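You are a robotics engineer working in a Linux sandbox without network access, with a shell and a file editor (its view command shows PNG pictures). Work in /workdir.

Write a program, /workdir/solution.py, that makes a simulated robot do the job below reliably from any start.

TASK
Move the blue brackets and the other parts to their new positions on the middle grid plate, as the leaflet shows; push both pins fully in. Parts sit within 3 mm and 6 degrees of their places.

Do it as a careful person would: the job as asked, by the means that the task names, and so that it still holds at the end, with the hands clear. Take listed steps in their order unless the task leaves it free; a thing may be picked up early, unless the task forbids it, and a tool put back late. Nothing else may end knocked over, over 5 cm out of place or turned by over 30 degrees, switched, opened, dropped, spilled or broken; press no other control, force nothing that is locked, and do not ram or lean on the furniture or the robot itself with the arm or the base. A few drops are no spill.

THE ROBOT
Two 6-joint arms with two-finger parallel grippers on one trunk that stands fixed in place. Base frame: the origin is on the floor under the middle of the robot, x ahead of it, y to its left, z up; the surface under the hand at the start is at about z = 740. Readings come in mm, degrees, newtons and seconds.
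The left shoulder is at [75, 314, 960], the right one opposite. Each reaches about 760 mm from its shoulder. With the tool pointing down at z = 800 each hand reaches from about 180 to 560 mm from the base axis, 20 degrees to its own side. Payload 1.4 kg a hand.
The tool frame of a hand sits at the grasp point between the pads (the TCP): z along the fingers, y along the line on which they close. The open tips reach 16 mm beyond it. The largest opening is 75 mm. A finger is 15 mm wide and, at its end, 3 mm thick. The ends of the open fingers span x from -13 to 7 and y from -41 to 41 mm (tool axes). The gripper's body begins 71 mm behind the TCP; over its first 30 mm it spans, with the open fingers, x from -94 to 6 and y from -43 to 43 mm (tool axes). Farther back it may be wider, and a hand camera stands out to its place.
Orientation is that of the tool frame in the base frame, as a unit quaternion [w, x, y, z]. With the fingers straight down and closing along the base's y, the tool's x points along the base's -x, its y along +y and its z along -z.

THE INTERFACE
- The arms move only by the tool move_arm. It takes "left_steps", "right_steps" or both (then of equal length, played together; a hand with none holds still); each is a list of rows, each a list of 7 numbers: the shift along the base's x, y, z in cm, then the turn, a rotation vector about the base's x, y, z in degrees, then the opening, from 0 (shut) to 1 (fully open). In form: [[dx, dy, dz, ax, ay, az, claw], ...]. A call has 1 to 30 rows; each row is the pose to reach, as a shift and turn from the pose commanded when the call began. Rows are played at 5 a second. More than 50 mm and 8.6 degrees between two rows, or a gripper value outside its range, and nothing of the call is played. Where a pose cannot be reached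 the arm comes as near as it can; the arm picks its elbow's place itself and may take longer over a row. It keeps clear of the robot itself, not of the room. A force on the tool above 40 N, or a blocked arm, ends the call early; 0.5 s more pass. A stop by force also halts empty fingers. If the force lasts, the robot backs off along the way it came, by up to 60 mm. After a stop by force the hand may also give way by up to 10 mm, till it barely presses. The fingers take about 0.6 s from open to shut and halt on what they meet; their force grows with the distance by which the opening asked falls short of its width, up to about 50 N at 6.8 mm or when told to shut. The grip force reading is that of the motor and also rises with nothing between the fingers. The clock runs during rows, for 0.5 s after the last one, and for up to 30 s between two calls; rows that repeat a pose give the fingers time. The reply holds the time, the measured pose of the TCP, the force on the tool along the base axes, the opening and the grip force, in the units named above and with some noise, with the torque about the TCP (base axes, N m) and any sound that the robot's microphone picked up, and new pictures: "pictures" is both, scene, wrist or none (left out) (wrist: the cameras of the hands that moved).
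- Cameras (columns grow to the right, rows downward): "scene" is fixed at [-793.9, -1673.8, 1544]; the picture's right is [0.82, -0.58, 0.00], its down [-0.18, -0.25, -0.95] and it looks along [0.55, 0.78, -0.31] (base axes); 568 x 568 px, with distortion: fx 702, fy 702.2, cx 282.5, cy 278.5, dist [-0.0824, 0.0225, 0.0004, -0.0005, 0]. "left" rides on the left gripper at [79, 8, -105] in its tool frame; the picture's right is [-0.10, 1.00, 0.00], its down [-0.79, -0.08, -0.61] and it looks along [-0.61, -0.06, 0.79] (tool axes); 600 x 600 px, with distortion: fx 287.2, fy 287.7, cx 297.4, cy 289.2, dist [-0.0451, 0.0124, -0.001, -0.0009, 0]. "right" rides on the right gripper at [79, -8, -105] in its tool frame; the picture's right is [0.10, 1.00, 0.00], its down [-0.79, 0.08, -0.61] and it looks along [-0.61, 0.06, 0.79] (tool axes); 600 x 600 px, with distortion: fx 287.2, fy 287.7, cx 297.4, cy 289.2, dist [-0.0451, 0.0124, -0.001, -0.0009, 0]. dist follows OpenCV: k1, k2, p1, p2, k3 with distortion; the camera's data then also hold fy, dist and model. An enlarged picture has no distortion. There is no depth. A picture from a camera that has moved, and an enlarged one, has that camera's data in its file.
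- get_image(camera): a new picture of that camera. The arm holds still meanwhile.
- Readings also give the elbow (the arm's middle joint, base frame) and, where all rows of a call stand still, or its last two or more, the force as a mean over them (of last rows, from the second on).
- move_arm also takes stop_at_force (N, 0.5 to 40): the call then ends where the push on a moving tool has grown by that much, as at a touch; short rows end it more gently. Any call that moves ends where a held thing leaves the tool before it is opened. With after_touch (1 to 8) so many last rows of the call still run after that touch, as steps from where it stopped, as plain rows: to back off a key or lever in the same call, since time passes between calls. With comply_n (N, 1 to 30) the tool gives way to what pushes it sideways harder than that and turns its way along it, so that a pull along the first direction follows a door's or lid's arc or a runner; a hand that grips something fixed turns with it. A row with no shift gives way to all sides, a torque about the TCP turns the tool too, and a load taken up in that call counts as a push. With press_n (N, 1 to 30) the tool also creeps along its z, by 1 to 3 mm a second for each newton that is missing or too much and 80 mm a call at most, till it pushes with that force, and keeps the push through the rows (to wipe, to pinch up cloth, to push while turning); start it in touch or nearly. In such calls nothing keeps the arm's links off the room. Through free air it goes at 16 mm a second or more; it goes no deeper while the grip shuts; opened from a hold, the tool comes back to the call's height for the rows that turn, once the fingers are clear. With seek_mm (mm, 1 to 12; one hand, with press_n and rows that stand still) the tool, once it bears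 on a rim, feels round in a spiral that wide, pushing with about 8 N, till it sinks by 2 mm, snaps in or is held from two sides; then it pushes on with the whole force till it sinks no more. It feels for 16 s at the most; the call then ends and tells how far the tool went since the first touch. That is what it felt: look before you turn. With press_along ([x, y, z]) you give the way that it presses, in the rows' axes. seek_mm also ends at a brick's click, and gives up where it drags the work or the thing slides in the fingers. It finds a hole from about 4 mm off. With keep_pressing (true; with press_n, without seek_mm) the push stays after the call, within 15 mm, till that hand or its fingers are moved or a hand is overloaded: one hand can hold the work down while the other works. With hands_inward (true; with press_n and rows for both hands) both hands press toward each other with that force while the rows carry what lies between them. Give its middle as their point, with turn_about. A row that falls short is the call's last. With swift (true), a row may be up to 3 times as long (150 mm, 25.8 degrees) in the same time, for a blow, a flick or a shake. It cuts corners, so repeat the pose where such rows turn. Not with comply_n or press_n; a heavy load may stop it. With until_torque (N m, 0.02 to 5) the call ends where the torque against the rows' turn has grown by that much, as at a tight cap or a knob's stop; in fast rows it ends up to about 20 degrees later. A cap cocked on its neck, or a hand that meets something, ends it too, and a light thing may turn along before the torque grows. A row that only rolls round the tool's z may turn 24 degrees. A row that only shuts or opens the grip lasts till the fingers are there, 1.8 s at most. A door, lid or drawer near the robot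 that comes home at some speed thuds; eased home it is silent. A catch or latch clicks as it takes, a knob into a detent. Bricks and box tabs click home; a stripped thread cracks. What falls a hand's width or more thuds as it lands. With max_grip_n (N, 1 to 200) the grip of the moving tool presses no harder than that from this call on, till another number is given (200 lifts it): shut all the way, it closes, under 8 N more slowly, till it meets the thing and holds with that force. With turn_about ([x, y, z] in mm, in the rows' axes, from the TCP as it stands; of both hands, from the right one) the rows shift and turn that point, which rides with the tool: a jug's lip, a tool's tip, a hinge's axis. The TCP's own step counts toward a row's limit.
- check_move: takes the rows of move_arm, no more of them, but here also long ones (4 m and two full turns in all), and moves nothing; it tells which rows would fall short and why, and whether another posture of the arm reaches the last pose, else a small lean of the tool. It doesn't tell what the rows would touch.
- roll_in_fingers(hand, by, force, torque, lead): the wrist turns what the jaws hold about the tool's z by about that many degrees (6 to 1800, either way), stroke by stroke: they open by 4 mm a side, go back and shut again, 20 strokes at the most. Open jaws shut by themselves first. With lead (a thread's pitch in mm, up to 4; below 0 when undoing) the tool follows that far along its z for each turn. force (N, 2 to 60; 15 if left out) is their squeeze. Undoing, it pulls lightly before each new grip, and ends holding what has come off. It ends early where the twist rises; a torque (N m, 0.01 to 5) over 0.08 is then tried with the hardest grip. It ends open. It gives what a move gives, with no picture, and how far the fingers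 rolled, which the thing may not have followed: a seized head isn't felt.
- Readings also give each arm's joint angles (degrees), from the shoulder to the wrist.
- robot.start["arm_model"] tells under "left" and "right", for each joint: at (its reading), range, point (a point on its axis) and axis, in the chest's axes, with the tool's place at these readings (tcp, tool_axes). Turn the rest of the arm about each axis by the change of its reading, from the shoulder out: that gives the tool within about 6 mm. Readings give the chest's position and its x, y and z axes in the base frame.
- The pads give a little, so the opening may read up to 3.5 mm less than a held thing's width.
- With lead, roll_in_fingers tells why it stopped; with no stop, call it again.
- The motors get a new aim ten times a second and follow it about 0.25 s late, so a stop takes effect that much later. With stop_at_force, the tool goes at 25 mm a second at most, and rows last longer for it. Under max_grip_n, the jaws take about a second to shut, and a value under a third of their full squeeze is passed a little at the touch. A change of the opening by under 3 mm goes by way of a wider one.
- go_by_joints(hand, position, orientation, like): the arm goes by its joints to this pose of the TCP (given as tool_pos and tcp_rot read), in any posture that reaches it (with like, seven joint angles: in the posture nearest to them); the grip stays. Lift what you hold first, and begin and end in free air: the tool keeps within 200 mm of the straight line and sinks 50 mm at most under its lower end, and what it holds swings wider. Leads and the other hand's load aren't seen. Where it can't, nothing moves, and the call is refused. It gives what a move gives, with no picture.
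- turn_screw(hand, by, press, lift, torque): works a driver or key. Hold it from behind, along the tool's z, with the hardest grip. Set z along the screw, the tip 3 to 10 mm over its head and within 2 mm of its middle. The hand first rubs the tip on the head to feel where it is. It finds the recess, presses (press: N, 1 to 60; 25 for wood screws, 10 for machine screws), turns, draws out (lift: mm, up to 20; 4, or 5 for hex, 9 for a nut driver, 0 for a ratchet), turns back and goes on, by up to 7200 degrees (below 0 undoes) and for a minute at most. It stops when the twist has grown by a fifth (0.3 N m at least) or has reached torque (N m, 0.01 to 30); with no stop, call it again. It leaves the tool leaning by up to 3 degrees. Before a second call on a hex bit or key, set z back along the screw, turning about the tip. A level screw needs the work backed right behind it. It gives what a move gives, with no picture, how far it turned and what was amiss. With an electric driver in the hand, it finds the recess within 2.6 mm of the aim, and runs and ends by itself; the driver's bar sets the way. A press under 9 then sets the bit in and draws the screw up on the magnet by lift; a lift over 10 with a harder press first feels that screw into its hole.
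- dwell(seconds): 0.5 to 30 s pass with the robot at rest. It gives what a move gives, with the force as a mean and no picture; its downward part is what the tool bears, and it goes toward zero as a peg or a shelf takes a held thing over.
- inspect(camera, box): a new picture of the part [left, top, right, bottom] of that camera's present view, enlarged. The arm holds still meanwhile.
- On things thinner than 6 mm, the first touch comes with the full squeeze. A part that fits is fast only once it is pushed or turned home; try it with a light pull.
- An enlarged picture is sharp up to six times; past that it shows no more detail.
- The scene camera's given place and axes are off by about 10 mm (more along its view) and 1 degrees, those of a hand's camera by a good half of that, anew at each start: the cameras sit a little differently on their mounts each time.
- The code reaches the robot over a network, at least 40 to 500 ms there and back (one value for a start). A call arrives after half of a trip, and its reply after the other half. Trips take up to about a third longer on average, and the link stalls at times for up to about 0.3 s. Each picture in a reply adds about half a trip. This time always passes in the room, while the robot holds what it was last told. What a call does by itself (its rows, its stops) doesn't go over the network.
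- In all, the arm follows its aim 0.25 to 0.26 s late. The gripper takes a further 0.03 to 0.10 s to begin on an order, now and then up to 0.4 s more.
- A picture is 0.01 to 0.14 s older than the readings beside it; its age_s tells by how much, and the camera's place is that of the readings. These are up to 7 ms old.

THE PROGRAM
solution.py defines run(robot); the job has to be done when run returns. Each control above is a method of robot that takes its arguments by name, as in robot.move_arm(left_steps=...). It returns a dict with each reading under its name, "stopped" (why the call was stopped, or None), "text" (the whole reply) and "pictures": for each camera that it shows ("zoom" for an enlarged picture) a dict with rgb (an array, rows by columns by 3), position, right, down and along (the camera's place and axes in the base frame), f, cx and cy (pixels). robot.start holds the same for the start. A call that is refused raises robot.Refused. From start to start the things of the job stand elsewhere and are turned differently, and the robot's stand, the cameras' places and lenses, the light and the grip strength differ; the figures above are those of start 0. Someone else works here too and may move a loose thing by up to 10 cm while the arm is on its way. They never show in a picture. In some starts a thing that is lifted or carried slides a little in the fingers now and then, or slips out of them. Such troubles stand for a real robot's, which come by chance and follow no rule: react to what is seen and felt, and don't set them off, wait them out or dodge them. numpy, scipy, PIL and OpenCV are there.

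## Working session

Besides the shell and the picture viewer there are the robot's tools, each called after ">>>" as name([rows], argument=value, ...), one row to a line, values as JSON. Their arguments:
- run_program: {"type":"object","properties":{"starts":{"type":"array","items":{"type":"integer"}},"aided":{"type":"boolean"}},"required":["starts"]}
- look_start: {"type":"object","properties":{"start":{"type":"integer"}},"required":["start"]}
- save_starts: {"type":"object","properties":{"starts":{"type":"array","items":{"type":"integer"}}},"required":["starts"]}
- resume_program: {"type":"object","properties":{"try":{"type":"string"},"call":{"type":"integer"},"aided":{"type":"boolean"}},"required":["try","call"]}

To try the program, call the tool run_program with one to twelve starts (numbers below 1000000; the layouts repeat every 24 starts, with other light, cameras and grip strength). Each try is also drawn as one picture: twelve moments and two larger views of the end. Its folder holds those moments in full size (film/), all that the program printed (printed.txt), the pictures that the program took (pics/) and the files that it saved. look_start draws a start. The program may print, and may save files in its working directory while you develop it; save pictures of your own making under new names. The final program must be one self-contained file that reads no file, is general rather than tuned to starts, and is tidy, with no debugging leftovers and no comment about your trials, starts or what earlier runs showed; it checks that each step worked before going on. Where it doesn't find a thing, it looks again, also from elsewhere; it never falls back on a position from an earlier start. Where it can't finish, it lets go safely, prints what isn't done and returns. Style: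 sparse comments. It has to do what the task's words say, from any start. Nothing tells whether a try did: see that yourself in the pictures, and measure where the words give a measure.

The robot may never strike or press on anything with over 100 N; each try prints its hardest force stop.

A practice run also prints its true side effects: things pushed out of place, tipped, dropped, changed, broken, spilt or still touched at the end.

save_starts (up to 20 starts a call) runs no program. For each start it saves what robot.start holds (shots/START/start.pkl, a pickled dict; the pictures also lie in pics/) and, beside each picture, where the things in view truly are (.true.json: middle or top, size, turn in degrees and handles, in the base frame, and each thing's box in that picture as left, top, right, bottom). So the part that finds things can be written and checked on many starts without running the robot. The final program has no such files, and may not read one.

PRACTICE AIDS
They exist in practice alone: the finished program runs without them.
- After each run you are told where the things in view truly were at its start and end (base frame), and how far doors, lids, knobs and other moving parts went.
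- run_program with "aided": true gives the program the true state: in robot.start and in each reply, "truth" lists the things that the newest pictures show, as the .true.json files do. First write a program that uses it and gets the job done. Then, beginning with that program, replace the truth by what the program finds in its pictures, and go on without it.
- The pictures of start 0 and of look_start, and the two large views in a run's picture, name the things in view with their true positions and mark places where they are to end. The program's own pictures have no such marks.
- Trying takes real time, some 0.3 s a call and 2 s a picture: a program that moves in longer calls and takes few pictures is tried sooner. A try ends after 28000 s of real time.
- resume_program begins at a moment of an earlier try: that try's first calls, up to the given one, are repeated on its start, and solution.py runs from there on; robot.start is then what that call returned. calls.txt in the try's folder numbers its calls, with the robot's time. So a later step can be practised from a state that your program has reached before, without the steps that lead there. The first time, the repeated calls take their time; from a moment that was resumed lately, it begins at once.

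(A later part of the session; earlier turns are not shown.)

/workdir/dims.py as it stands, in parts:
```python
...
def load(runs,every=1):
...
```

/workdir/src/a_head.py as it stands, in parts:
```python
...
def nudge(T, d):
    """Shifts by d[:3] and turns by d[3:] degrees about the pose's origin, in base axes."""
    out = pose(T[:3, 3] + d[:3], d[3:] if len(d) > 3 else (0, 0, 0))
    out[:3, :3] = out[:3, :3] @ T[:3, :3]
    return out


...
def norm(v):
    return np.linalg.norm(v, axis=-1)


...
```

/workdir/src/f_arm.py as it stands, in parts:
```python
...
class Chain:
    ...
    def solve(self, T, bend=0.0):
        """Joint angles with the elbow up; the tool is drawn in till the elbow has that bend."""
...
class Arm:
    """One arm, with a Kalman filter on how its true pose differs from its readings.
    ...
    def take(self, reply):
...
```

```bash
cd /workdir && grep -v "^   look" runs/011_start0/log.txt | cut -c1-170 | head -120
```

```text
cal True
cal True
yel left 2.5 lean 45 tilt 0 [545. -10. 760.] call 5
   [shot 1]
   at grasp [ 0.4  0.7  0.6  0.1 -0.2  0.2] [-3.2 -0.1  1.8]
   shut [ 1.3  0.1  0.9 -0.1 -0.3  0.1] [-2.6  0.2  0.8] 27.8
   held yel 89 1.0 [-0.4 -0.1  0.2 -0.1  0.   0. ] w 27.8 F [-2.6  0.2  0.8]
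   [shot 2]
   lifted [-1.9  0.5 14.9 -0.   0.8  0.2] [ 0.   0.6 -2.8] 27.8 None
   held yel 105 0.96 [ 0.1 -0.1  0.2  0.3 -0.   0.1] w 27.8 F [-0.4  0.2  0.3]
   [shot 3]
   off [ 2.7  9.3 21.3  1.5  0.2  0.5] None lag [ 1.1 -3.3  0.6]
   held yel 105 0.98 [-0.1  0.  -0.  -0.2 -0.   0.1] w 27.8 F [ 2.4 -0.3 -1.1]
   [shot 4]
   off [ 0.1  0.9 11.9  0.2 -0.3 -0.1] None lag [ 0.9 -3.9  1.7]
   held yel 95 0.99 [-0.1  0.   0.  -0.1 -0.1 -0.1] w 27.8 F [1.3 1.2 1.4]
   [shot 5]
   off [-0.  -0.6  7.7  0.1 -0.1  0.2] None lag [ 1.1 -2.9  0.4]
   held yel 90 1.0 [ 0.3  0.1 -0.2  0.1 -0.1 -0.1] w 27.8 F [1.7 0.8 4.7]
   [shot 6]
   off [ 0.  -0.4  0.4 -0.5  0.4  0.1] None lag [ 1.3 -2.7 -2.2]
   left at 1.0 [ 0.1 -1.1 -0.3 -0.5 -0.2 -0.1]
   [shot 7]
red right 9.5 lean 41 tilt -11 [545. 140. 760.] call 16
   [shot 8]
   at grasp [ 0.4  1.7 -0.2  0.5 -0.2  0.4] [ 5.2 -0.8  1.5]
   shut [-2.2  1.2  3.6  0.8  0.6  0.1] [ 1.3 -1.3  6.2] 28.2
   held red 93 0.98 [-1.7  3.  -0.8  4.8 -0.2 -4.1] w 28.2 F [ 1.3 -1.3  6.2]
   [shot 9]
   lifted [-2.  -1.8  9.4 -0.3  0.6 -0.2] [ 2.1  1.1 -8.3] 27.6 None
   held red 105 0.96 [ 0.6  0.5  0.7  2.2 -0.4 -1.8] w 27.4 F [-6.7 -4.1 -0.7]
   [shot 10]
   off [-0.7 -8.5 22.7 -0.3 -3.2  0.3] None lag [-1.   1.  -0.4]
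   !! call 27 stopped in row 5 (right hand): the force on the tool passed its limit at 40 N (the readings are from after the stop); the commanded pose is now the me | 
   held red 107 0.94 [-0.3  0.3 -0.5  2.9  2.7 -1.5] w 27.4 F [ 1.6  0.4 -5. ]
   [shot 11]
   off [-0.1 -0.7 24.8  1.3 -5.5 -0. ] stopped in row 5 (right hand): the force on the tool passed its limit at 40 N (the readings are from after the stop); the commanded
   !! call 28 stopped in row 5 (right hand): the force on the tool passed its limit at 40 N (the readings are from after the stop); the commanded pose is now the me | 
   held red 111 0.96 [-1.1 -0.  -1.5  0.5  5.4 -0.6] w 27.8 F [-5.3 -3.7 -0.8]
   [shot 12]
   off [ 1.2 11.2 22.3  1.3 -5.3  1.8] stopped in row 5 (right hand): the force on the tool passed its limit at 40 N (the readings are from after the stop); the commanded
   !! call 29 stopped in row 3 (right hand): the force on the tool changed by as much as was asked; the commanded pose now lies on the row's line, as far along as t | 
   held red 108 0.97 [-0.1  0.3 -0.1 -0.6 -0.  -0.7] w 27.8 F [-2.8 -2.4 -1.5]
   [shot 13]
   off [-5.7  4.1 10.4  0.6 -3.6  2.6] stopped in row 3 (right hand): the force on the tool changed by as much as was asked; the commanded pose now lies on the row's line
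   !! call 30 stopped in row 3 (right hand): the force on the tool passed its limit at 40 N (the readings are from after the stop); the commanded pose is now the me | 
   held red 105 0.99 [-3.1 -0.3 -2.6  0.8  3.6 -0.7] w 27.8 F [ 3.5  2.6 -3.9]
   [shot 14]
   off [-5.9  8.1 12.5  0.1 -3.2  2.7] stopped in row 3 (right hand): the force on the tool passed its limit at 40 N (the readings are from after the stop); the commanded
   !! call 31 stopped in row 4 (right hand): the force on the tool passed its limit at 40 N (the readings are from after the stop); the commanded pose is now the me | 
   held red 105 0.95 [-0.2  0.1 -0.3 -0.  -0.4  0.2] w 27.8 F [ 4.5  3.  -2.4]
   [shot 15]
   off [-0.1  5.3 15.   1.1 -1.3  0.5] stopped in row 4 (right hand): the force on the tool passed its limit at 40 N (the readings are from after the stop); the commanded
   !! call 32 stopped in row 5 (right hand): the force on the tool passed its limit at 40 N (the readings are from after the stop); the commanded pose is now the me | 
   held red 75 0.97 [-0.7  0.  -0.3 -0.  -0.2  0. ] w 27.8 F [ 5.5  3.2 -3.7]
   [shot 16]
   off [ 0.8  1.8  9.1  0.8 -0.9 -0. ] stopped in row 5 (right hand): the force on the tool passed its limit at 40 N (the readings are from after the stop); the commanded
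   !! call 33 stopped in row 4 (right hand): the force on the tool passed its limit at 40 N (the readings are from after the stop); the commanded pose is now the me | 
   held red 86 0.97 [ 0.3 -0.   0.1 -0.   0.7  0. ] w 27.8 F [5.1 3.3 0.3]
   [shot 17]
   off [ 3.   3.9 11.4  0.5 -1.3  0. ] stopped in row 4 (right hand): the force on the tool passed its limit at 40 N (the readings are from after the stop); the commanded
   held red 105 0.85 [ 0.3 -0.2 -0.4 -0.  -0.7  0.4] w 27.8 F [ 3.9  2.9 -2.2]
   [shot 18]
   off [ 1.8 -2.5 21.   1.  -0.5 -0.3] None lag [-1.6  0.3 -0.8]
   !! call 35 stopped in row 3 (right hand): the force on the tool passed its limit at 40 N (the readings are from after the stop); the commanded pose is now the me | 
   held red 103 0.74 [-0.6 -0.1 -0.1  0.9  0.1 -0.1] w 27.8 F [ 3.4  1.2 -3.6]
   [shot 19]
   off [-3.8 -2.2 11.   1.   0.5 -0.3] stopped in row 3 (right hand): the force on the tool passed its limit at 40 N (the readings are from after the stop); the commanded
   !! call 36 stopped in row 4 (right hand): the force on the tool passed its limit at 48 N (the readings are from after the stop); the commanded pose is now the me | 
   held red 110 0.99 [-0.3  0.4  1.  -0.3  0.4  0.1] w 27.8 F [ 5.6  3.3 -1.7]
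   [shot 20]
   off [ 4.7  2.5 17.6  1.6 -1.4 -0.6] stopped in row 4 (right hand): the force on the tool passed its limit at 48 N (the readings are from after the stop); the commanded
   !! call 37 stopped in row 6 (right hand): the force on the tool passed its limit at 40 N (the readings are from after the stop); the commanded pose is now the me | 
   held red 85 0.98 [ 0.3 -0.  -0.3 -0.1  0.4 -0.5] w 27.8 F [-1.9 -1.  -4. ]
   [shot 21]
   off [ 9.   2.  16.   0.7 -3.  -0.4] stopped in row 6 (right hand): the force on the tool passed its limit at 40 N (the readings are from after the stop); the commanded
   held red 85 0.98 [-0.1  0.1  0.2 -0.4  0.1  0. ] w 27.8 F [-21.1 -14.3  -1.1]
   [shot 22]
   off [ 0.3 -1.  17.5 -0.2 -0.5  0. ] None lag [-0.7  0.7 -1.3]
   !! call 40 stopped in row 6 (right hand): the force on the tool passed its limit at 40 N (the readings are from after the stop); the commanded pose is now the me | 
   left at 0.67 [ 1.4 -4.  12.1  4.1  0.3 -5.5]
   [shot 23]
b1 left 2.4 lean 45 tilt 0 [545. -10. 780.] call 40
   [shot 24]
   at grasp [ 0.7 -0.3  0.4 -0.2 -0.4  0. ] [0.1 0.5 1. ]
   shut [ 0.2 -0.7 -1.1  0.1 -0.2 -0.1] [2.8 0.7 1.5] 27.6
   held b1 149 0.99 [-0.1  0.   0.   0.1 -0.1 -0. ] w 27.6 F [2.8 0.7 1.5]
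   [shot 25]
   lifted [ 0.7 -0.6 15.4  0.2 -0.2 -0.2] [ 2.2  1.2 -2.3] 27.6 None
   held b1 171 0.95 [ 0.2  0.1 -0.5  0.   0.2 -0.1] w 27.6 F [ 1.  -0.8 -0.5]
   [shot 26]
   off [-0.2  3.1 22.9  0.5  0.1 -0.1] None lag [-0.3 -0.8  0.3]
   held b1 171 0.95 [-0.  -0.   0.1  0.1  0.1  0.1] w 27.6 F [-0.4  0.8  0.2]
   [shot 27]
   off [ 0.9  2.  13.2  0.3  0.   0.3] None lag [-0.8 -1.9  0.3]
   held b1 159 0.95 [-0.   0.   0.1  0.2  0.1 -0.1] w 27.6 F [-1.5  0.6  1. ]
   [shot 28]
   off [0.2 0.4 7.1 0.2 0.5 0.1] None lag [-1.  -1.8 -1. ]
   held b1 150 0.9 [ 0.  -0.  -0.1 -0.3  0.3 -0.1] w 27.6 F [ 4.4 -0.3  6.7]
   [shot 29]
   off [ 0.2 -0.2  0.1 -0.3 -0.   0.4] None lag [-0.9 -1.2 -3.6]
   left at 0.98 [ 0.2 -0.9 -0.2 -0.2  0.3  0.4]
   [shot 30]
b2 left 0.9 lean 25 tilt 0 [545. 140. 780.] call 53
   [shot 31]
   at grasp [0.6 1.3 0.2 0.1 0.1 0.1] [ 3.2 -0.1  0.1]
   shut [1.4 0.2 1.2 0.  0.2 0. ] [-4.9 -0.4  0.9] 27.9
   held b2 205 0.99 [-0.6  0.2 -1.2  0.2  0.3 -0.3] w 27.9 F [-4.9 -0.4  0.9]
   [shot 32]
   lifted [ 0.  -0.8 16.5 -0.   0.3  0. ] [ 5.1  0.6 -2.5] 27.9 None
   held b2 213 1.0 [ 0.  -0.1  0.   0.  -0.3  0.1] w 27.9 F [0.5 0.1 0.1]
   [shot 33]
   off [-0.4  2.8 24.5 -0.1 -0.2  0.4] None lag [ 0.5 -0.7 -1.2]
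   held b2 214 0.97 [ 0.1  0.  -0.2 -0.1  0.   0.1] w 27.9 F [-3.9  1.2 -1.5]
   [shot 34]
   off [ 1.5  2.  12.   0.1  0.3  0.1] None lag [-1.2 -1.9 -0.2]
   held b2 209 0.97 [-0.   0.   0.   0.   0.  -0.1] w 27.9 F [4.1 1.1 5.7]
   [shot 35]
   off [ 1.2  0.1  8.3  0.  -0.1 -0.1] None lag [-2.  -1.7 -2.2]
   held b2 207 0.98 [-0.   0.  -0.1 -0.3  0.2  0. ] w 27.9 F [-0.4  1.8 16.1]
```

```bash
cd /workdir && grep -v "^   look\|shot" runs/011_start0/log.txt | cut -c1-120 | sed -n '86,175p'; python3 - <<'E'
import pickle
C=pickle.load(open('runs/011_start0/calls.pkl','rb'))
for i in range(16,40):
    n,kw,r,p=C[i]
    if 'right_steps' in kw: print(i+1,len(kw['right_steps']),r['right_tool_pos'],r['right_joint angles'],r['right_contact_force'],r['right_ft_torque'],(r['stopped'] or '')[:20],[l[:150] for l in r['text'].split('\n') if 'reach' in l or 'clear' in l])
print(C[28][2]['stopped'])
E
```

```text
   off [ 1.4 -0.1  7.9 -0.  -0.8 -0. ] None lag [ -2.6  -1.7 -11. ]
   held b2 209 0.98 [-0.   0.   0.  -0.1 -0.  -0. ] w 27.9 F [-1.9  0.1  3.1]
   off [ 1.3 -0.1  8.5  0.1 -0.6  0.1] None lag [-4.  -1.7 -3. ]
   held b2 209 0.99 [ 0.  0. -0. -0.  0.  0.] w 27.9 F [ 1.8 -0.2 -0.4]
   off [-1.3 -0.9  8.8  0.3  0.5 -0. ] None lag [-3.2 -0.6  0.3]
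   held b2 209 0.99 [ 0. -0. -0. -0. -0.  0.] w 27.9 F [-5.1  1.   2.6]
   off [-1.3 -1.1  8.4  0.   0.3 -0. ] None lag [-2.3 -0.2 -1.9]
   held b2 207 0.99 [-0. -0.  0.  0. -0.  0.] w 27.9 F [-3.   3.8 14.2]
   off [-1.5 -1.5  8.  -1.4  0.3  0.3] None lag [ -0.2   1.  -10.1]
   held b2 208 0.99 [ 0.1  0.  -0.2  0.1 -0.   0.1] w 27.9 F [-3.9  1.  -1.1]
   off [-0.8  0.5  5.   0.1  0.2 -0.3] None lag [-0.3  0.9  0.1]
   held b2 214 0.98 [-0.1 -0.   0.2 -0.  -0.1 -0.1] w 27.9 F [-2.   1.4 -1.4]
   off [ 1.  -0.1 11.2  0.2 -0.1 -0.2] None lag [-1.3  0.8  1.2]
   held b2 206 0.99 [-0.2 -0.   0.3  0.2 -0.1 -0.2] w 27.9 F [-1.1 -0.1 -1.6]
   off [-2.5  0.2  4.1  0.1  0.5 -0. ] None lag [0.8 0.2 2.7]
   held b2 206 0.99 [ 0.1  0.  -0.1  0.   0.   0.1] w 27.9 F [ 1.7 -0.7  3.8]
   off [ 0.6 -0.5  3.1  0.  -0.  -0. ] None lag [ 0.2 -0.4 -2.2]
   held b2 214 0.99 [ 0.1 -0.  -0.2 -0.2  0.1  0.1] w 27.9 F [ 1.1  1.2 -1.2]
   off [ 1.  -0.3 10.5  0.2 -0.2 -0. ] None lag [-1.3  0.1  3.9]
   left at 0.45 [ 1.  -0.2  9.3 -0.7 -3.9 -0.9]
link right 2.8 lean 50 tilt 0 [545.  65. 790.] call 75
   loose 252 0.96 [ 4.9  0.  -1.6  0.6  0.3  0.4]
   at grasp [ 0.3 -0.8 -0.7 -0.  -0.1 -0.2] [-1.6  1.3  1.1]
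   shut [ 2.6  0.7  2.2  0.1 -0.3  0. ] [-0.7  0.4  1. ] 11.7
   held link 174 0.97 [-1.4  2.   0.5  0.  -0.2  0.8] w 11.7 F [-0.7  0.4  1. ]
   lifted [ 0.3  0.6 19.4  0.2  0.4  0. ] [ 2.  -0.2 -2.8] 11.7 None
   held link 173 0.97 [-0.9  0.1  1.3  0.   0.1 -0.2] w 11.7 F [ 3.7  1.5 -0.1]
   off [11.4 -5.6 46.1 -0.9 -1.8 -1.1] None lag [-1.   2.6 -4.8]
   held link 174 0.97 [-0.1  0.1  0.1  0.2  0.  -0.3] w 11.7 F [ 4.9  2.5 -1.2]
   off [ 1.9  0.2 29.3  0.2 -0.7 -0. ] None lag [-1.8  2.1 -3.5]
   held link 175 0.97 [-0.1  0.  -0.   0.1 -0.1 -0.1] w 11.7 F [1.6 0.5 0. ]
   off [ 1.7  2.1 30.2  0.3 -0.9  0.1] None lag [-3.1  0.3 -8.5]
   held link 98 0.99 [ 0.  -0.1  0.   0.1  0.   0.1] w 11.7 F [-4.1 -1.5  2.2]
   off [-1.7  2.1 -0.7  0.2  0.   0.3] None lag [-2.3  0.2 -9.6]
   left at 0.78 [-1.9  2.6  0.6 -5.   0.   0.3]
pin-1 left 1.0 lean 25 tilt 0 [531. -10. 803.] call 88
   loose 94 0.96 [ 0.4  0.8 -0.6 -0.1 -0.8 -0.3]
   at grasp [-0.3 -0.4  0.3 -0.  -0.1 -0.1] [-1.5 -1.9  2.9]
   shut [ 1.1 -0.6 -0.1 -0.2 -0.6  0. ] [ 0.1 -1.4  2.3] 14.6
   held pin-1 56 0.95 [ 0.  -0.7  0.3 -0.2 -0.8 -0.6] w 14.6 F [ 0.1 -1.4  2.3]
   lifted [-0.  -0.6 16.8 -0.2 -0.3  0. ] [-0.5  0.1 -2. ] 14.6 None
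   held pin-1 55 1.0 [-0.2  0.   0.3  0.1 -0.1  0. ] w 14.6 F [-0.2 -0.4  1.2]
   off [-50.3   3.4  -0.6   0.9  -0.7  -0.6] None lag [-0.6  0.4 -1.2]
   held pin-1 55 1.0 [ 0.1 -0.  -0.1  0.1  0.2 -0.1] w 14.6 F [-2.6  2.   0.6]
   off [-39.9  -0.   -0.5   0.2  -0.6  -0.1] None lag [-2.3 -0.2 -0.6]
   held pin-1 48 1.0 [-0.1  0.  -0.   0.2 -0.   0. ] w 14.6 F [-4.6  2.6  0.2]
   off [-33.5  -0.2   0.5  -0.3   0.1   0.4] None lag [-2.7  0.1 -1.1]
   held pin-1 36 1.0 [ 1.   0.1 -0.7  0.2 -2.4  0.2] w 14.7 F [-12.2   4.7   6.2]
   off [-22.   -0.2  -0.2  -0.1   2.7  -1.4] None lag [19.1 -1.7 -0.6]
   held pin-1 49 1.0 [ 0.7  0.  -0.7  0.2 -2.7  0.1] w 14.6 F [ 3.5 -2.6 -1.3]
   off [-28.1   0.6  -4.8  -0.3  -6.    0.8] None lag [2.3 0.2 3.7]
   held pin-1 66 1.0 [-0.  -0.   0.2 -0.  -4.4 -0.4] w 14.6 F [-1.   2.2 -2.2]
   off [-36.3   4.9   2.4   1.1  -5.8   2.3] None lag [-0.5 -2.8  2.1]
   held pin-1 61 1.0 [-0.2 -0.1  0.5  0.1 -1.5 -0.3] w 14.6 F [-4.9  2.3 -0.6]
   off [-33.1  -1.7   4.   -0.6  -1.6   0.8] None lag [-0.5 -1.6 -0.8]
   held pin-1 40 1.0 [ 0.8 -0.1 -0.3  0.3 -1.7  0.4] w 14.7 F [-4.9  2.3  2.4]
   off [-18.2  -0.6  -1.1  -0.1   2.2  -0.8] None lag [19.6 -5.1  0.6]
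   held pin-1 61 0.98 [ 0.4  0.  -0.2  0.1 -3.7  0. ] w 14.7 F [ 4.5 -2.7 -2.8]
   off [-29.9   0.7  -3.8  -0.6  -6.4   0.7] None lag [ 3.5 -1.1  3.4]
   held pin-1 76 0.91 [ 0.4  0.1 -0.3  0.1 -5.2  0. ] w 14.7 F [-4.2  2.7 -0.2]
   off [-37.9  -2.2   6.3  -0.2  -6.6   0.8] None lag [ 0.4 -0.3 -0.4]
   held pin-1 79 0.97 [ 0.2 -0.   0.1  0.  -5.2 -0.4] w 14.7 F [ 1.3 -1.5  3.4]
   off [-29.2  -7.   12.2  -2.   -9.4   1.9] None lag [0. 0. 0.]
   held pin-1 77 1.0 [ 0.5  0.1 -0.  -0.2 -7.4  0.5] w 14.7 F [ 2.3 -1.4 -2.1]
   off [-41.9  -0.7  -1.2  -0.6 -13.9   2.5] None lag [0. 0. 0.]
   held pin-1 77 1.0 [ 0.2  0.  -0.2 -0.1 -1.1  0. ] w 14.7 F [-2.3  0.4  1.3]
   off [-37.8  -0.6   3.6  -0.7 -15.5   2.4] None lag [0. 0. 0.]
   left at 0.36 [-40.2  -0.4   0.5  -1.  -15.    5.3]
pin1 left 0.5 lean 15 tilt 0 [531. 140. 803.] call 109
   loose 96 1.0 [-0.4  0.1 -0.9 -0.2 -1.   0.1]
   at grasp [ 0.9  0.4  0.7  0.3 -0.1 -0.4] [-1.  -0.1  4.4]
   shut [ 2.7  0.6  0.8  0.2 -0.9 -0.3] [-1.   0.3  4.1] 14.5
   held pin1 56 0.95 [-0.6  0.8  0.4 -0.2 -0.1 -0.3] w 14.5 F [-1.   0.3  4.1]
   lifted [ 0.8 -0.2 16.3 -0.1 -0.1 -0.3] [ 0.8  0.  -1.2] 14.5 None
   held pin1 57 1.0 [-0.2  0.1  0.2  0.3  0.6  0.3] w 14.4 F [0.6 0.4 0.8]
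   off [-53.8   1.8   3.   -0.1   0.6  -0.8] None lag [ 1.4  0.  -3.8]
   held pin1 57 0.95 [-0.3 -0.1  0.4  0.  -0.2 -0.2] w 14.4 F [-2.9  0.8 -0.6]
   off [-41.2  -1.9  -3.1  -0.   -0.1  -0.2] None lag [ 1.4  0.5 -1.4]
   held pin1 48 0.98 [-0.2 -0.   0.5 -0.  -1.3 -0. ] w 14.4 F [-2.8  0.3  0. ]
   off [-31.9  -1.1   0.7  -0.1  -1.7   0.2] None lag [-0.4  1.1 -2. ]
19 24 [632.7, -260.7, 812.0] [-3.4, 63.1, 0.0, 51.5, 49.2, 49.9, -93.3] [-3.9, -0.2, -0.5] [-0.02, 0.0, -0.03]  []
20 3 [634.7, -257.6, 802.6] [-3.2, 63.4, 0.0, 53.6, 45.8, 49.5, -93.3] [4.3, 0.7, -0.6] [-0.05, 0.04, -0.02]  []
21 4 [636.5, -256.4, 795.4] [-3.1, 64.1, 0.0, 54.1, 44.3, 49.5, -93.3] [0.0, -0.6, 1.4] [-0.06, 0.05, 0.02]  []
22 2 [635.2, -257.2, 791.4] [-3.2, 64.5, 0.0, 53.9, 44.5, 49.5, -93.6] [-5.3, 0.2, 1.1] [0.0, 0.0, 0.02]  []
23 2 [635.1, -258.2, 791.1] [-3.5, 64.5, 0.0, 54.3, 44.2, 48.8, -93.8] [5.2, -0.8, 1.5] [-0.03, 0.08, -0.04]  []
24 5 [631.2, -256.4, 793.0] [-3.3, 64.1, 0.0, 54.5, 45.1, 48.7, -93.4] [1.3, -1.3, 6.2] [-0.2, 0.22, 0.14]  []
25 6 [631.5, -258.5, 799.0] [-3.2, 63.3, 0.0, 54.2, 46.0, 49.9, -93.2] [2.1, 1.1, -8.3] [0.0, 0.04, 0.07]  []
26 25 [541.4, 132.7, 821.8] [38.0, 73.0, 0.0, 32.7, 36.6, 63.8, -46.6] [-6.7, -4.1, -0.7] [0.02, -0.05, 0.03]  []
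27 5 [549.6, 145.8, 835.4] [37.5, 75.4, 0.0, 27.3, 35.7, 60.1, -45.6] [1.6, 0.4, -5.0] [-0.03, 0.08, 0.05] stopped in row 5 (ri ['right hand out of reach, approached as far as the arm can: row 4 (row 4: the arm is stretched; short by 5.0 mm and 1.0 degrees)']
28 9 [552.4, 153.4, 828.5] [36.5, 77.9, 0.0, 26.2, 32.1, 54.3, -45.4] [-5.3, -3.7, -0.8] [-0.03, 0.03, -0.06] stopped in row 5 (ri ['right hand out of reach, approached as far as the arm can: row 5 (row 5: the arm is stretched; short by 4.0 mm and 1.0 degrees)']
29 11 [543.0, 147.6, 803.4] [36.4, 79.6, 0.0, 26.8, 33.3, 53.5, -45.0] [-2.8, -2.4, -1.5] [-0.1, 0.02, 0.0] stopped in row 3 (ri []
30 4 [547.5, 153.6, 810.1] [35.6, 79.4, 0.0, 28.5, 28.4, 49.5, -43.5] [3.5, 2.6, -3.9] [-0.05, 0.01, 0.03] stopped in row 3 (ri ['right hand out of reach, approached as far as the arm can: row 3 (row 3: the arm is stretched; short by 5.0 mm and 1.0 degrees)']
31 4 [552.0, 145.3, 806.7] [34.7, 80.5, 0.0, 26.6, 29.8, 49.6, -40.9] [4.5, 3.0, -2.4] [-0.09, 0.03, -0.03] stopped in row 4 (ri []
32 5 [551.9, 140.5, 798.5] [34.5, 80.3, 0.0, 28.2, 29.4, 50.2, -41.0] [5.5, 3.2, -3.7] [-0.03, 0.07, 0.03] stopped in row 5 (ri []
33 5 [554.4, 143.0, 803.3] [34.5, 80.7, 0.0, 26.8, 29.4, 49.9, -41.0] [5.1, 3.3, 0.3] [0.06, 0.09, 0.03] stopped in row 4 (ri []
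34 4 [553.4, 138.9, 810.9] [34.3, 79.6, 0.0, 26.8, 31.4, 50.0, -40.9] [3.9, 2.9, -2.2] [-0.01, -0.02, -0.01]  []
35 4 [546.7, 138.8, 800.8] [34.3, 80.4, 0.0, 27.2, 31.5, 48.6, -40.9] [3.4, 1.2, -3.6] [-0.02, 0.07, -0.02] stopped in row 3 (ri []
36 4 [554.6, 142.7, 810.4] [34.3, 79.4, 0.0, 28.1, 28.8, 49.2, -41.0] [5.6, 3.3, -1.7] [0.0, -0.02, 0.0] stopped in row 4 (ri []
37 8 [559.9, 141.6, 809.9] [34.2, 80.2, 0.0, 26.7, 29.2, 50.3, -41.7] [-1.9, -1.0, -4.0] [0.02, 0.03, 0.0] stopped in row 6 (ri []
38 4 [552.6, 139.1, 813.4] [34.3, 79.3, 0.0, 27.0, 31.6, 49.7, -41.3] [-21.1, -14.3, -1.1] [0.0, -0.08, -0.01]  []
39 3 [548.6, 135.2, 803.4] [34.2, 79.6, 0.0, 27.6, 32.4, 49.9, -41.2] [-0.6, 0.5, -1.0] [0.0, 0.04, -0.02]  []
40 6 [540.8, 130.5, 807.4] [34.3, 78.8, 0.0, 27.2, 36.2, 49.9, -41.2] [1.9, 1.4, -2.6] [-0.01, 0.07, 0.03] stopped in row 6 (ri []
stopped in row 3 (right hand): the force on the tool changed by as much as was asked; the commanded pose now lies on the row's line, as far along as the tool got
```

View /workdir/runs/011_start0/film.png

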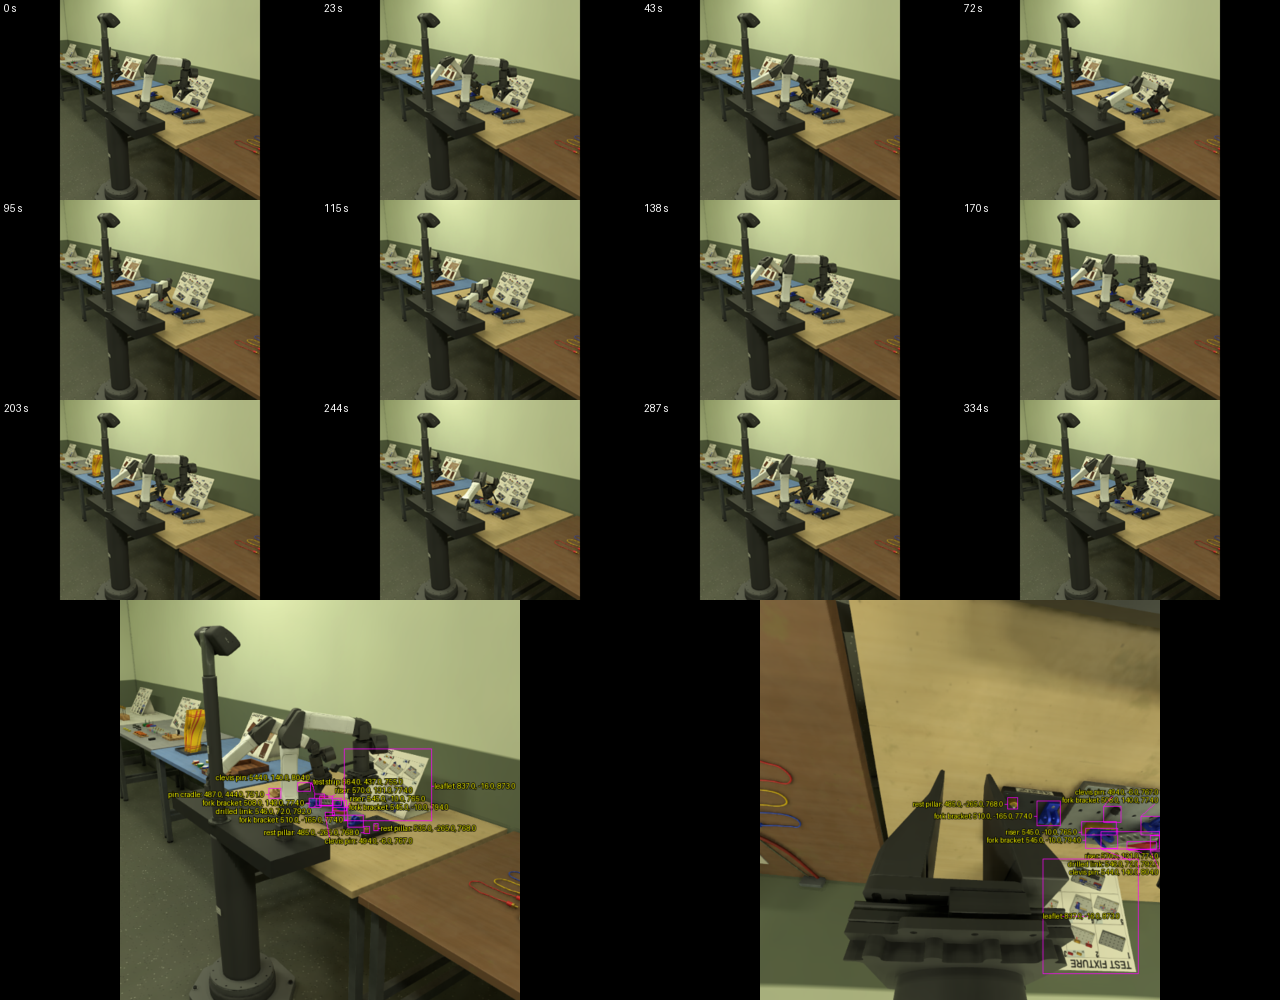

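```bash
cd /workdir && cat > lag.py <<'E'
exec(open('lab.py').read())
import sys
class R: pass
rows={'left':[],'right':[]}
for run in sys.argv[1:]:
    r=R();r.start=pickle.load(open('shots/%d/start.pkl'%(int(run.split('start')[1])%24),'rb'))
    A={h:Arm(r,h) for h in('left','right')};ok={h:True for h in A}
    for i,(n,kw,rep,p) in enumerate(pickle.load(open(f'runs/{run}/calls.pkl','rb'))):
        for h,a in A.items():
            if h+'_steps' in kw:
                q0=a.q;qa0=a.chain.solve(a.aim);path=[a.chain.solve(nudge(a.aim,np.array(s[:6])*[10,10,10,1,1,1])) for s in kw[h+'_steps']]
                a.aim=nudge(a.aim,np.array(kw[h+'_steps'][-1][:6])*[10,10,10,1,1,1]);a.take(rep)
                if rep['stopped']: ok[h]=False
                qa=a.chain.solve(a.aim)
                b=np.zeros(6)
                for x,y in zip([qa0]+path,path): b=np.clip(b+(y-x)/.4,-1,1)
                if ok[h] and norm(a.force)<9: rows[h].append((qa-a.q,a.q-q0,qa-qa0,b,len(path),a.force))
for h in rows:
    print(h)
    for lag,mv,dc,b,n,F in rows[h][:44]: print(n,'dcmd',dc.clip(-9,9).round(1),'moved',mv.clip(-9,9).round(1),'lag',lag.round(2))
E
python3 lag.py 011_start0 | sed 's/  */ /g' | head -46
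```

```text
left
18 dcmd [ 9. 9. -9. -9. 0.4 9. ] moved [ 9. 9. -9. -9. 0.4 9. ] lag [-0.09 0.02 0.08 -0.46 0.05 0.25]
8 dcmd [ 9. 6.7 -9. -0.8 1. -8.9] moved [ 9. 6.5 -9. -1.6 1. -8.5] lag [ 0.03 0.17 -0.42 0.34 0.11 -0.12]
13 dcmd [-9. 2.5 9. -9. 5.7 8. ] moved [-9. 2.5 9. -9. 5.8 7.7] lag [ 0. 0.16 0.05 -0.35 -0.02 0.23]
4 dcmd [-0.1 2.7 -0. -2.7 0.3 0.2] moved [-0.1 2.7 0.2 -2.8 -0. 0.1] lag [ 0.02 0.15 -0.16 -0.28 0.31 0.33]
3 dcmd [ 0. 1.4 -0. -1.5 0.3 0.1] moved [ 0.1 1.3 0.1 -1.7 0.5 0.1] lag [-0.06 0.21 -0.23 -0.12 0.1 0.31]
5 dcmd [0. 0. 0. 0. 0. 0.] moved [-0.1 0.1 -0.2 -0. -0.1 0.1] lag [ 0. 0.12 -0.05 -0.1 0.2 0.22]
6 dcmd [ 0. -2.7 -0.5 3.2 0. 0. ] moved [ 0.1 -2.3 -0.5 3.8 0.1 0.2] lag [-0.12 -0.33 -0.03 -0.67 0.1 0.05]
29 dcmd [ 9. 9. -9. 9. -9. -9.] moved [ 9. 9. -9. 9. -9. -9.] lag [ 0.03 0.47 -0.74 -0.12 -0.86 -0.09]
5 dcmd [ 0.6 0.3 2. -3.5 -1.2 0.7] moved [ 0.5 0.6 1.6 -3.1 -1.1 0.4] lag [ 0.06 0.21 -0.37 -0.49 -0.94 0.18]
4 dcmd [-0. 0.8 -0. -0.7 -0.3 0.2] moved [ 0.2 0.5 0.1 -0.8 -0. 0.4] lag [-0.1 0.42 -0.46 -0.44 -1.18 0.01]
5 dcmd [-0.1 1.2 0.1 -1. -0.2 -0.3] moved [-0.2 1.2 -0.3 -0.4 -0.6 -0.1] lag [-0.02 0.48 -0.05 -1. -0.81 -0.15]
3 dcmd [0. 0. 0. 0. 0. 0.] moved [-0.1 -0.1 -0.1 0.2 0.1 -0.1] lag [ 0.09 0.57 0.02 -1.2 -0.88 -0.02]
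6 dcmd [ 0. -2.3 -1.9 4.2 0. 0. ] moved [ 0. -1.8 -0.8 1.8 -0.6 0.1] lag [ 0.04 0.06 -1.07 1.21 -0.24 -0.15]
30 dcmd [-9. -9. 9. 9. 9. 9.] moved [-9. -9. 9. 9. 9. 9.] lag [-0.03 0.08 -0.16 0.31 0.28 0.17]
2 dcmd [-0.7 -0.6 0.6 0.3 0.5 0.2] moved [-0.8 -0.7 0.5 0.3 0.2 0.2] lag [ 0.09 0.13 -0.07 0.32 0.51 0.15]
26 dcmd [ 9. 9. -9. -9. -9. -9.] moved [ 9. 9. -9. -9. -9. -9.] lag [ 0.04 -0.2 0.48 -0.21 0.11 0.07]
4 dcmd [ 0.2 1.6 1.4 -2.4 0.7 -0.2] moved [ 0.1 1.8 0.9 -1.6 0.1 -0.7] lag [ 0.15 -0.41 0.94 -1.06 0.7 0.56]
4 dcmd [ 0.1 0.9 0.8 -2.3 0.6 0.5] moved [ 0.1 0.8 1.1 -2.7 0.3 0.4] lag [ 0.19 -0.27 0.73 -0.67 0.99 0.58]
5 dcmd [0. 0. 0. 0. 0. 0.] moved [ 0.1 0.1 -0. 0.1 0.3 0. ] lag [ 0.12 -0.39 0.75 -0.72 0.68 0.53]
6 dcmd [ 0. -2.2 -0.9 3.2 0. 0. ] moved [ 0.1 -1.9 -0.9 2.5 0.1 -0. ] lag [ 0.06 -0.71 0.66 -0.1 0.55 0.55]
20 dcmd [ 9. 9. -9. -9. 3.9 9. ] moved [ 9. 9. -9. -9. 4.1 9. ] lag [ 0.16 -0.11 0.11 -0.16 0.31 0.43]
4 dcmd [ 0.2 0.5 1.5 -2.6 -0.3 0.5] moved [ 0.1 0.4 1.7 -2.7 -0. 0.7] lag [ 0.21 0. -0.06 -0.06 0.05 0.24]
4 dcmd [ 0.1 0.5 0.9 -1.4 -0.4 -0.1] moved [ 0.1 0.8 -0.2 -0.5 -0.3 0.1] lag [ 0.19 -0.33 0.97 -0.99 -0.04 0.07]
5 dcmd [ 0. 0.1 2.3 -2.9 -0. -0.1] moved [-0.1 -0.4 2.9 -3.3 -0.6 0.2] lag [ 0.3 0.12 0.45 -0.57 0.56 -0.17]
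3 dcmd [0. 0. 0. 0. 0. 0.] moved [ 0.1 0.4 -0.1 -0.2 0. 0. ] lag [ 0.23 -0.24 0.54 -0.4 0.51 -0.2 ]
6 dcmd [ 0. -1.9 -2.8 4.6 0. 0. ] moved [ 0. -1.5 -2.5 3.7 -0. -0.2] lag [ 0.2 -0.68 0.31 0.6 0.53 -0. ]
28 dcmd [-9. -5.6 9. -5.7 9. 9. ] moved [-9. -6.7 9. -5.8 9. 9. ] lag [-0.03 0.43 -0.58 0.69 0.51 0.6 ]
4 dcmd [-0.3 1.8 1. -1.6 1. 0.5] moved [-0.2 1.8 1. -1.7 0.9 0.8] lag [-0.05 0.46 -0.62 0.76 0.58 0.27]
4 dcmd [-0. 0.8 0.9 -1.7 0.1 -0.3] moved [-0.1 0.9 0.7 -1.4 0.3 -0.3] lag [ 0.02 0.36 -0.45 0.51 0.35 0.19]
2 dcmd [ 0.1 -0.1 0.2 -0.2 -0.3 -0.1] moved [ 0.2 0. 0.6 -0.7 0. 0.1] lag [-0.09 0.21 -0.86 0.97 0.04 -0.02]
2 dcmd [ 0.1 -0.1 -0.4 0.4 -0.3 -0.1] moved [-0. 0.1 -1. 0.8 -0.3 -0.2] lag [-0. -0.02 -0.3 0.61 -0.01 0.03]
5 dcmd [0. 0. 0. 0. 0. 0.] moved [ 0.1 0.2 -0.7 0.6 0. 0.1] lag [-0.08 -0.26 0.42 0.01 -0.05 -0.04]
6 dcmd [ 0. -1.5 -1.7 3.3 0. 0. ] moved [ 0.1 -1.6 -0.7 2.3 0. 0.1] lag [-0.19 -0.21 -0.57 0.95 -0.09 -0.14]
27 dcmd [ 9. -0.1 -6.3 9. -9. -9. ] moved [ 9. -1.1 -5.8 9. -9. -9. ] lag [ 0.1 0.7 -1.08 0.69 0.1 -0.15]
4 dcmd [ 0.3 1.3 0.1 -1.2 0.1 -0. ] moved [ 0.1 2.4 -1.8 0.1 -0. -0.2] lag [ 0.3 -0.42 0.85 -0.6 0.2 -0.02]
4 dcmd [ 0.3 -0.5 2.4 -2.3 -0. 0.2] moved [ 0.3 -0.4 1.6 -1.6 0.1 -0. ] lag [ 0.26 -0.56 1.59 -1.22 0.09 0.23]
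4 dcmd [-0. 0.2 -2.6 3.3 -0.2 0. ] moved [-0.1 0.3 -1.1 1. -0.1 0.1] lag [0.31 0.22 0.23 0.3 0.05 0.37]
3 dcmd [-0.1 0.3 -1.6 1.9 -0.2 -0.1] moved [ 0.2 1. -2.2 2.3 -0. 0. ] lag [ 0.1 -0.51 0.92 -0.12 -0.16 0.22]
3 dcmd [-0.2 -0.4 1.4 -1.6 -0.2 -0.1] moved [-0.1 -0.4 0.9 -0.8 -0.2 0. ] lag [ 0.05 -0.51 1.42 -0.85 -0.14 0.07]
4 dcmd [ 0.3 -0.2 -2.2 2.4 1.5 -0.1] moved [ 0.4 0.5 -1. 0.7 1.7 -0.3] lag [ 0.25 -0.2 0.27 -0.1 1.01 0.15]
3 dcmd [ 0. -0.5 -0.8 1. -0.1 0.3] moved [ 0. -0.1 -1.4 1.3 0.1 -0. ] lag [ 0.22 -0.64 0.88 -0.37 0.83 0.49]
4 dcmd [-0. -0.1 1.4 -1.3 -0.2 0.2] moved [ 0. -0.4 2.3 -1.7 0. 0.2] lag [ 0.15 -0.34 -0. -0.03 0.63 0.48]
4 dcmd [-0.1 0.5 0.8 -1.7 0. -0. ] moved [-0.1 0.4 -0.3 -0.5 0. 0. ] lag [ 0.24 -0.31 1.07 -1.22 0.63 0.41]
5 dcmd [-0. -1. -1.5 2.5 -0. -0. ] moved [-0. -0.3 -1.4 1.6 -0.1 -0. ] lag [ 0.24 -1.02 1.02 -0.34 0.64 0.4 ]
right
```

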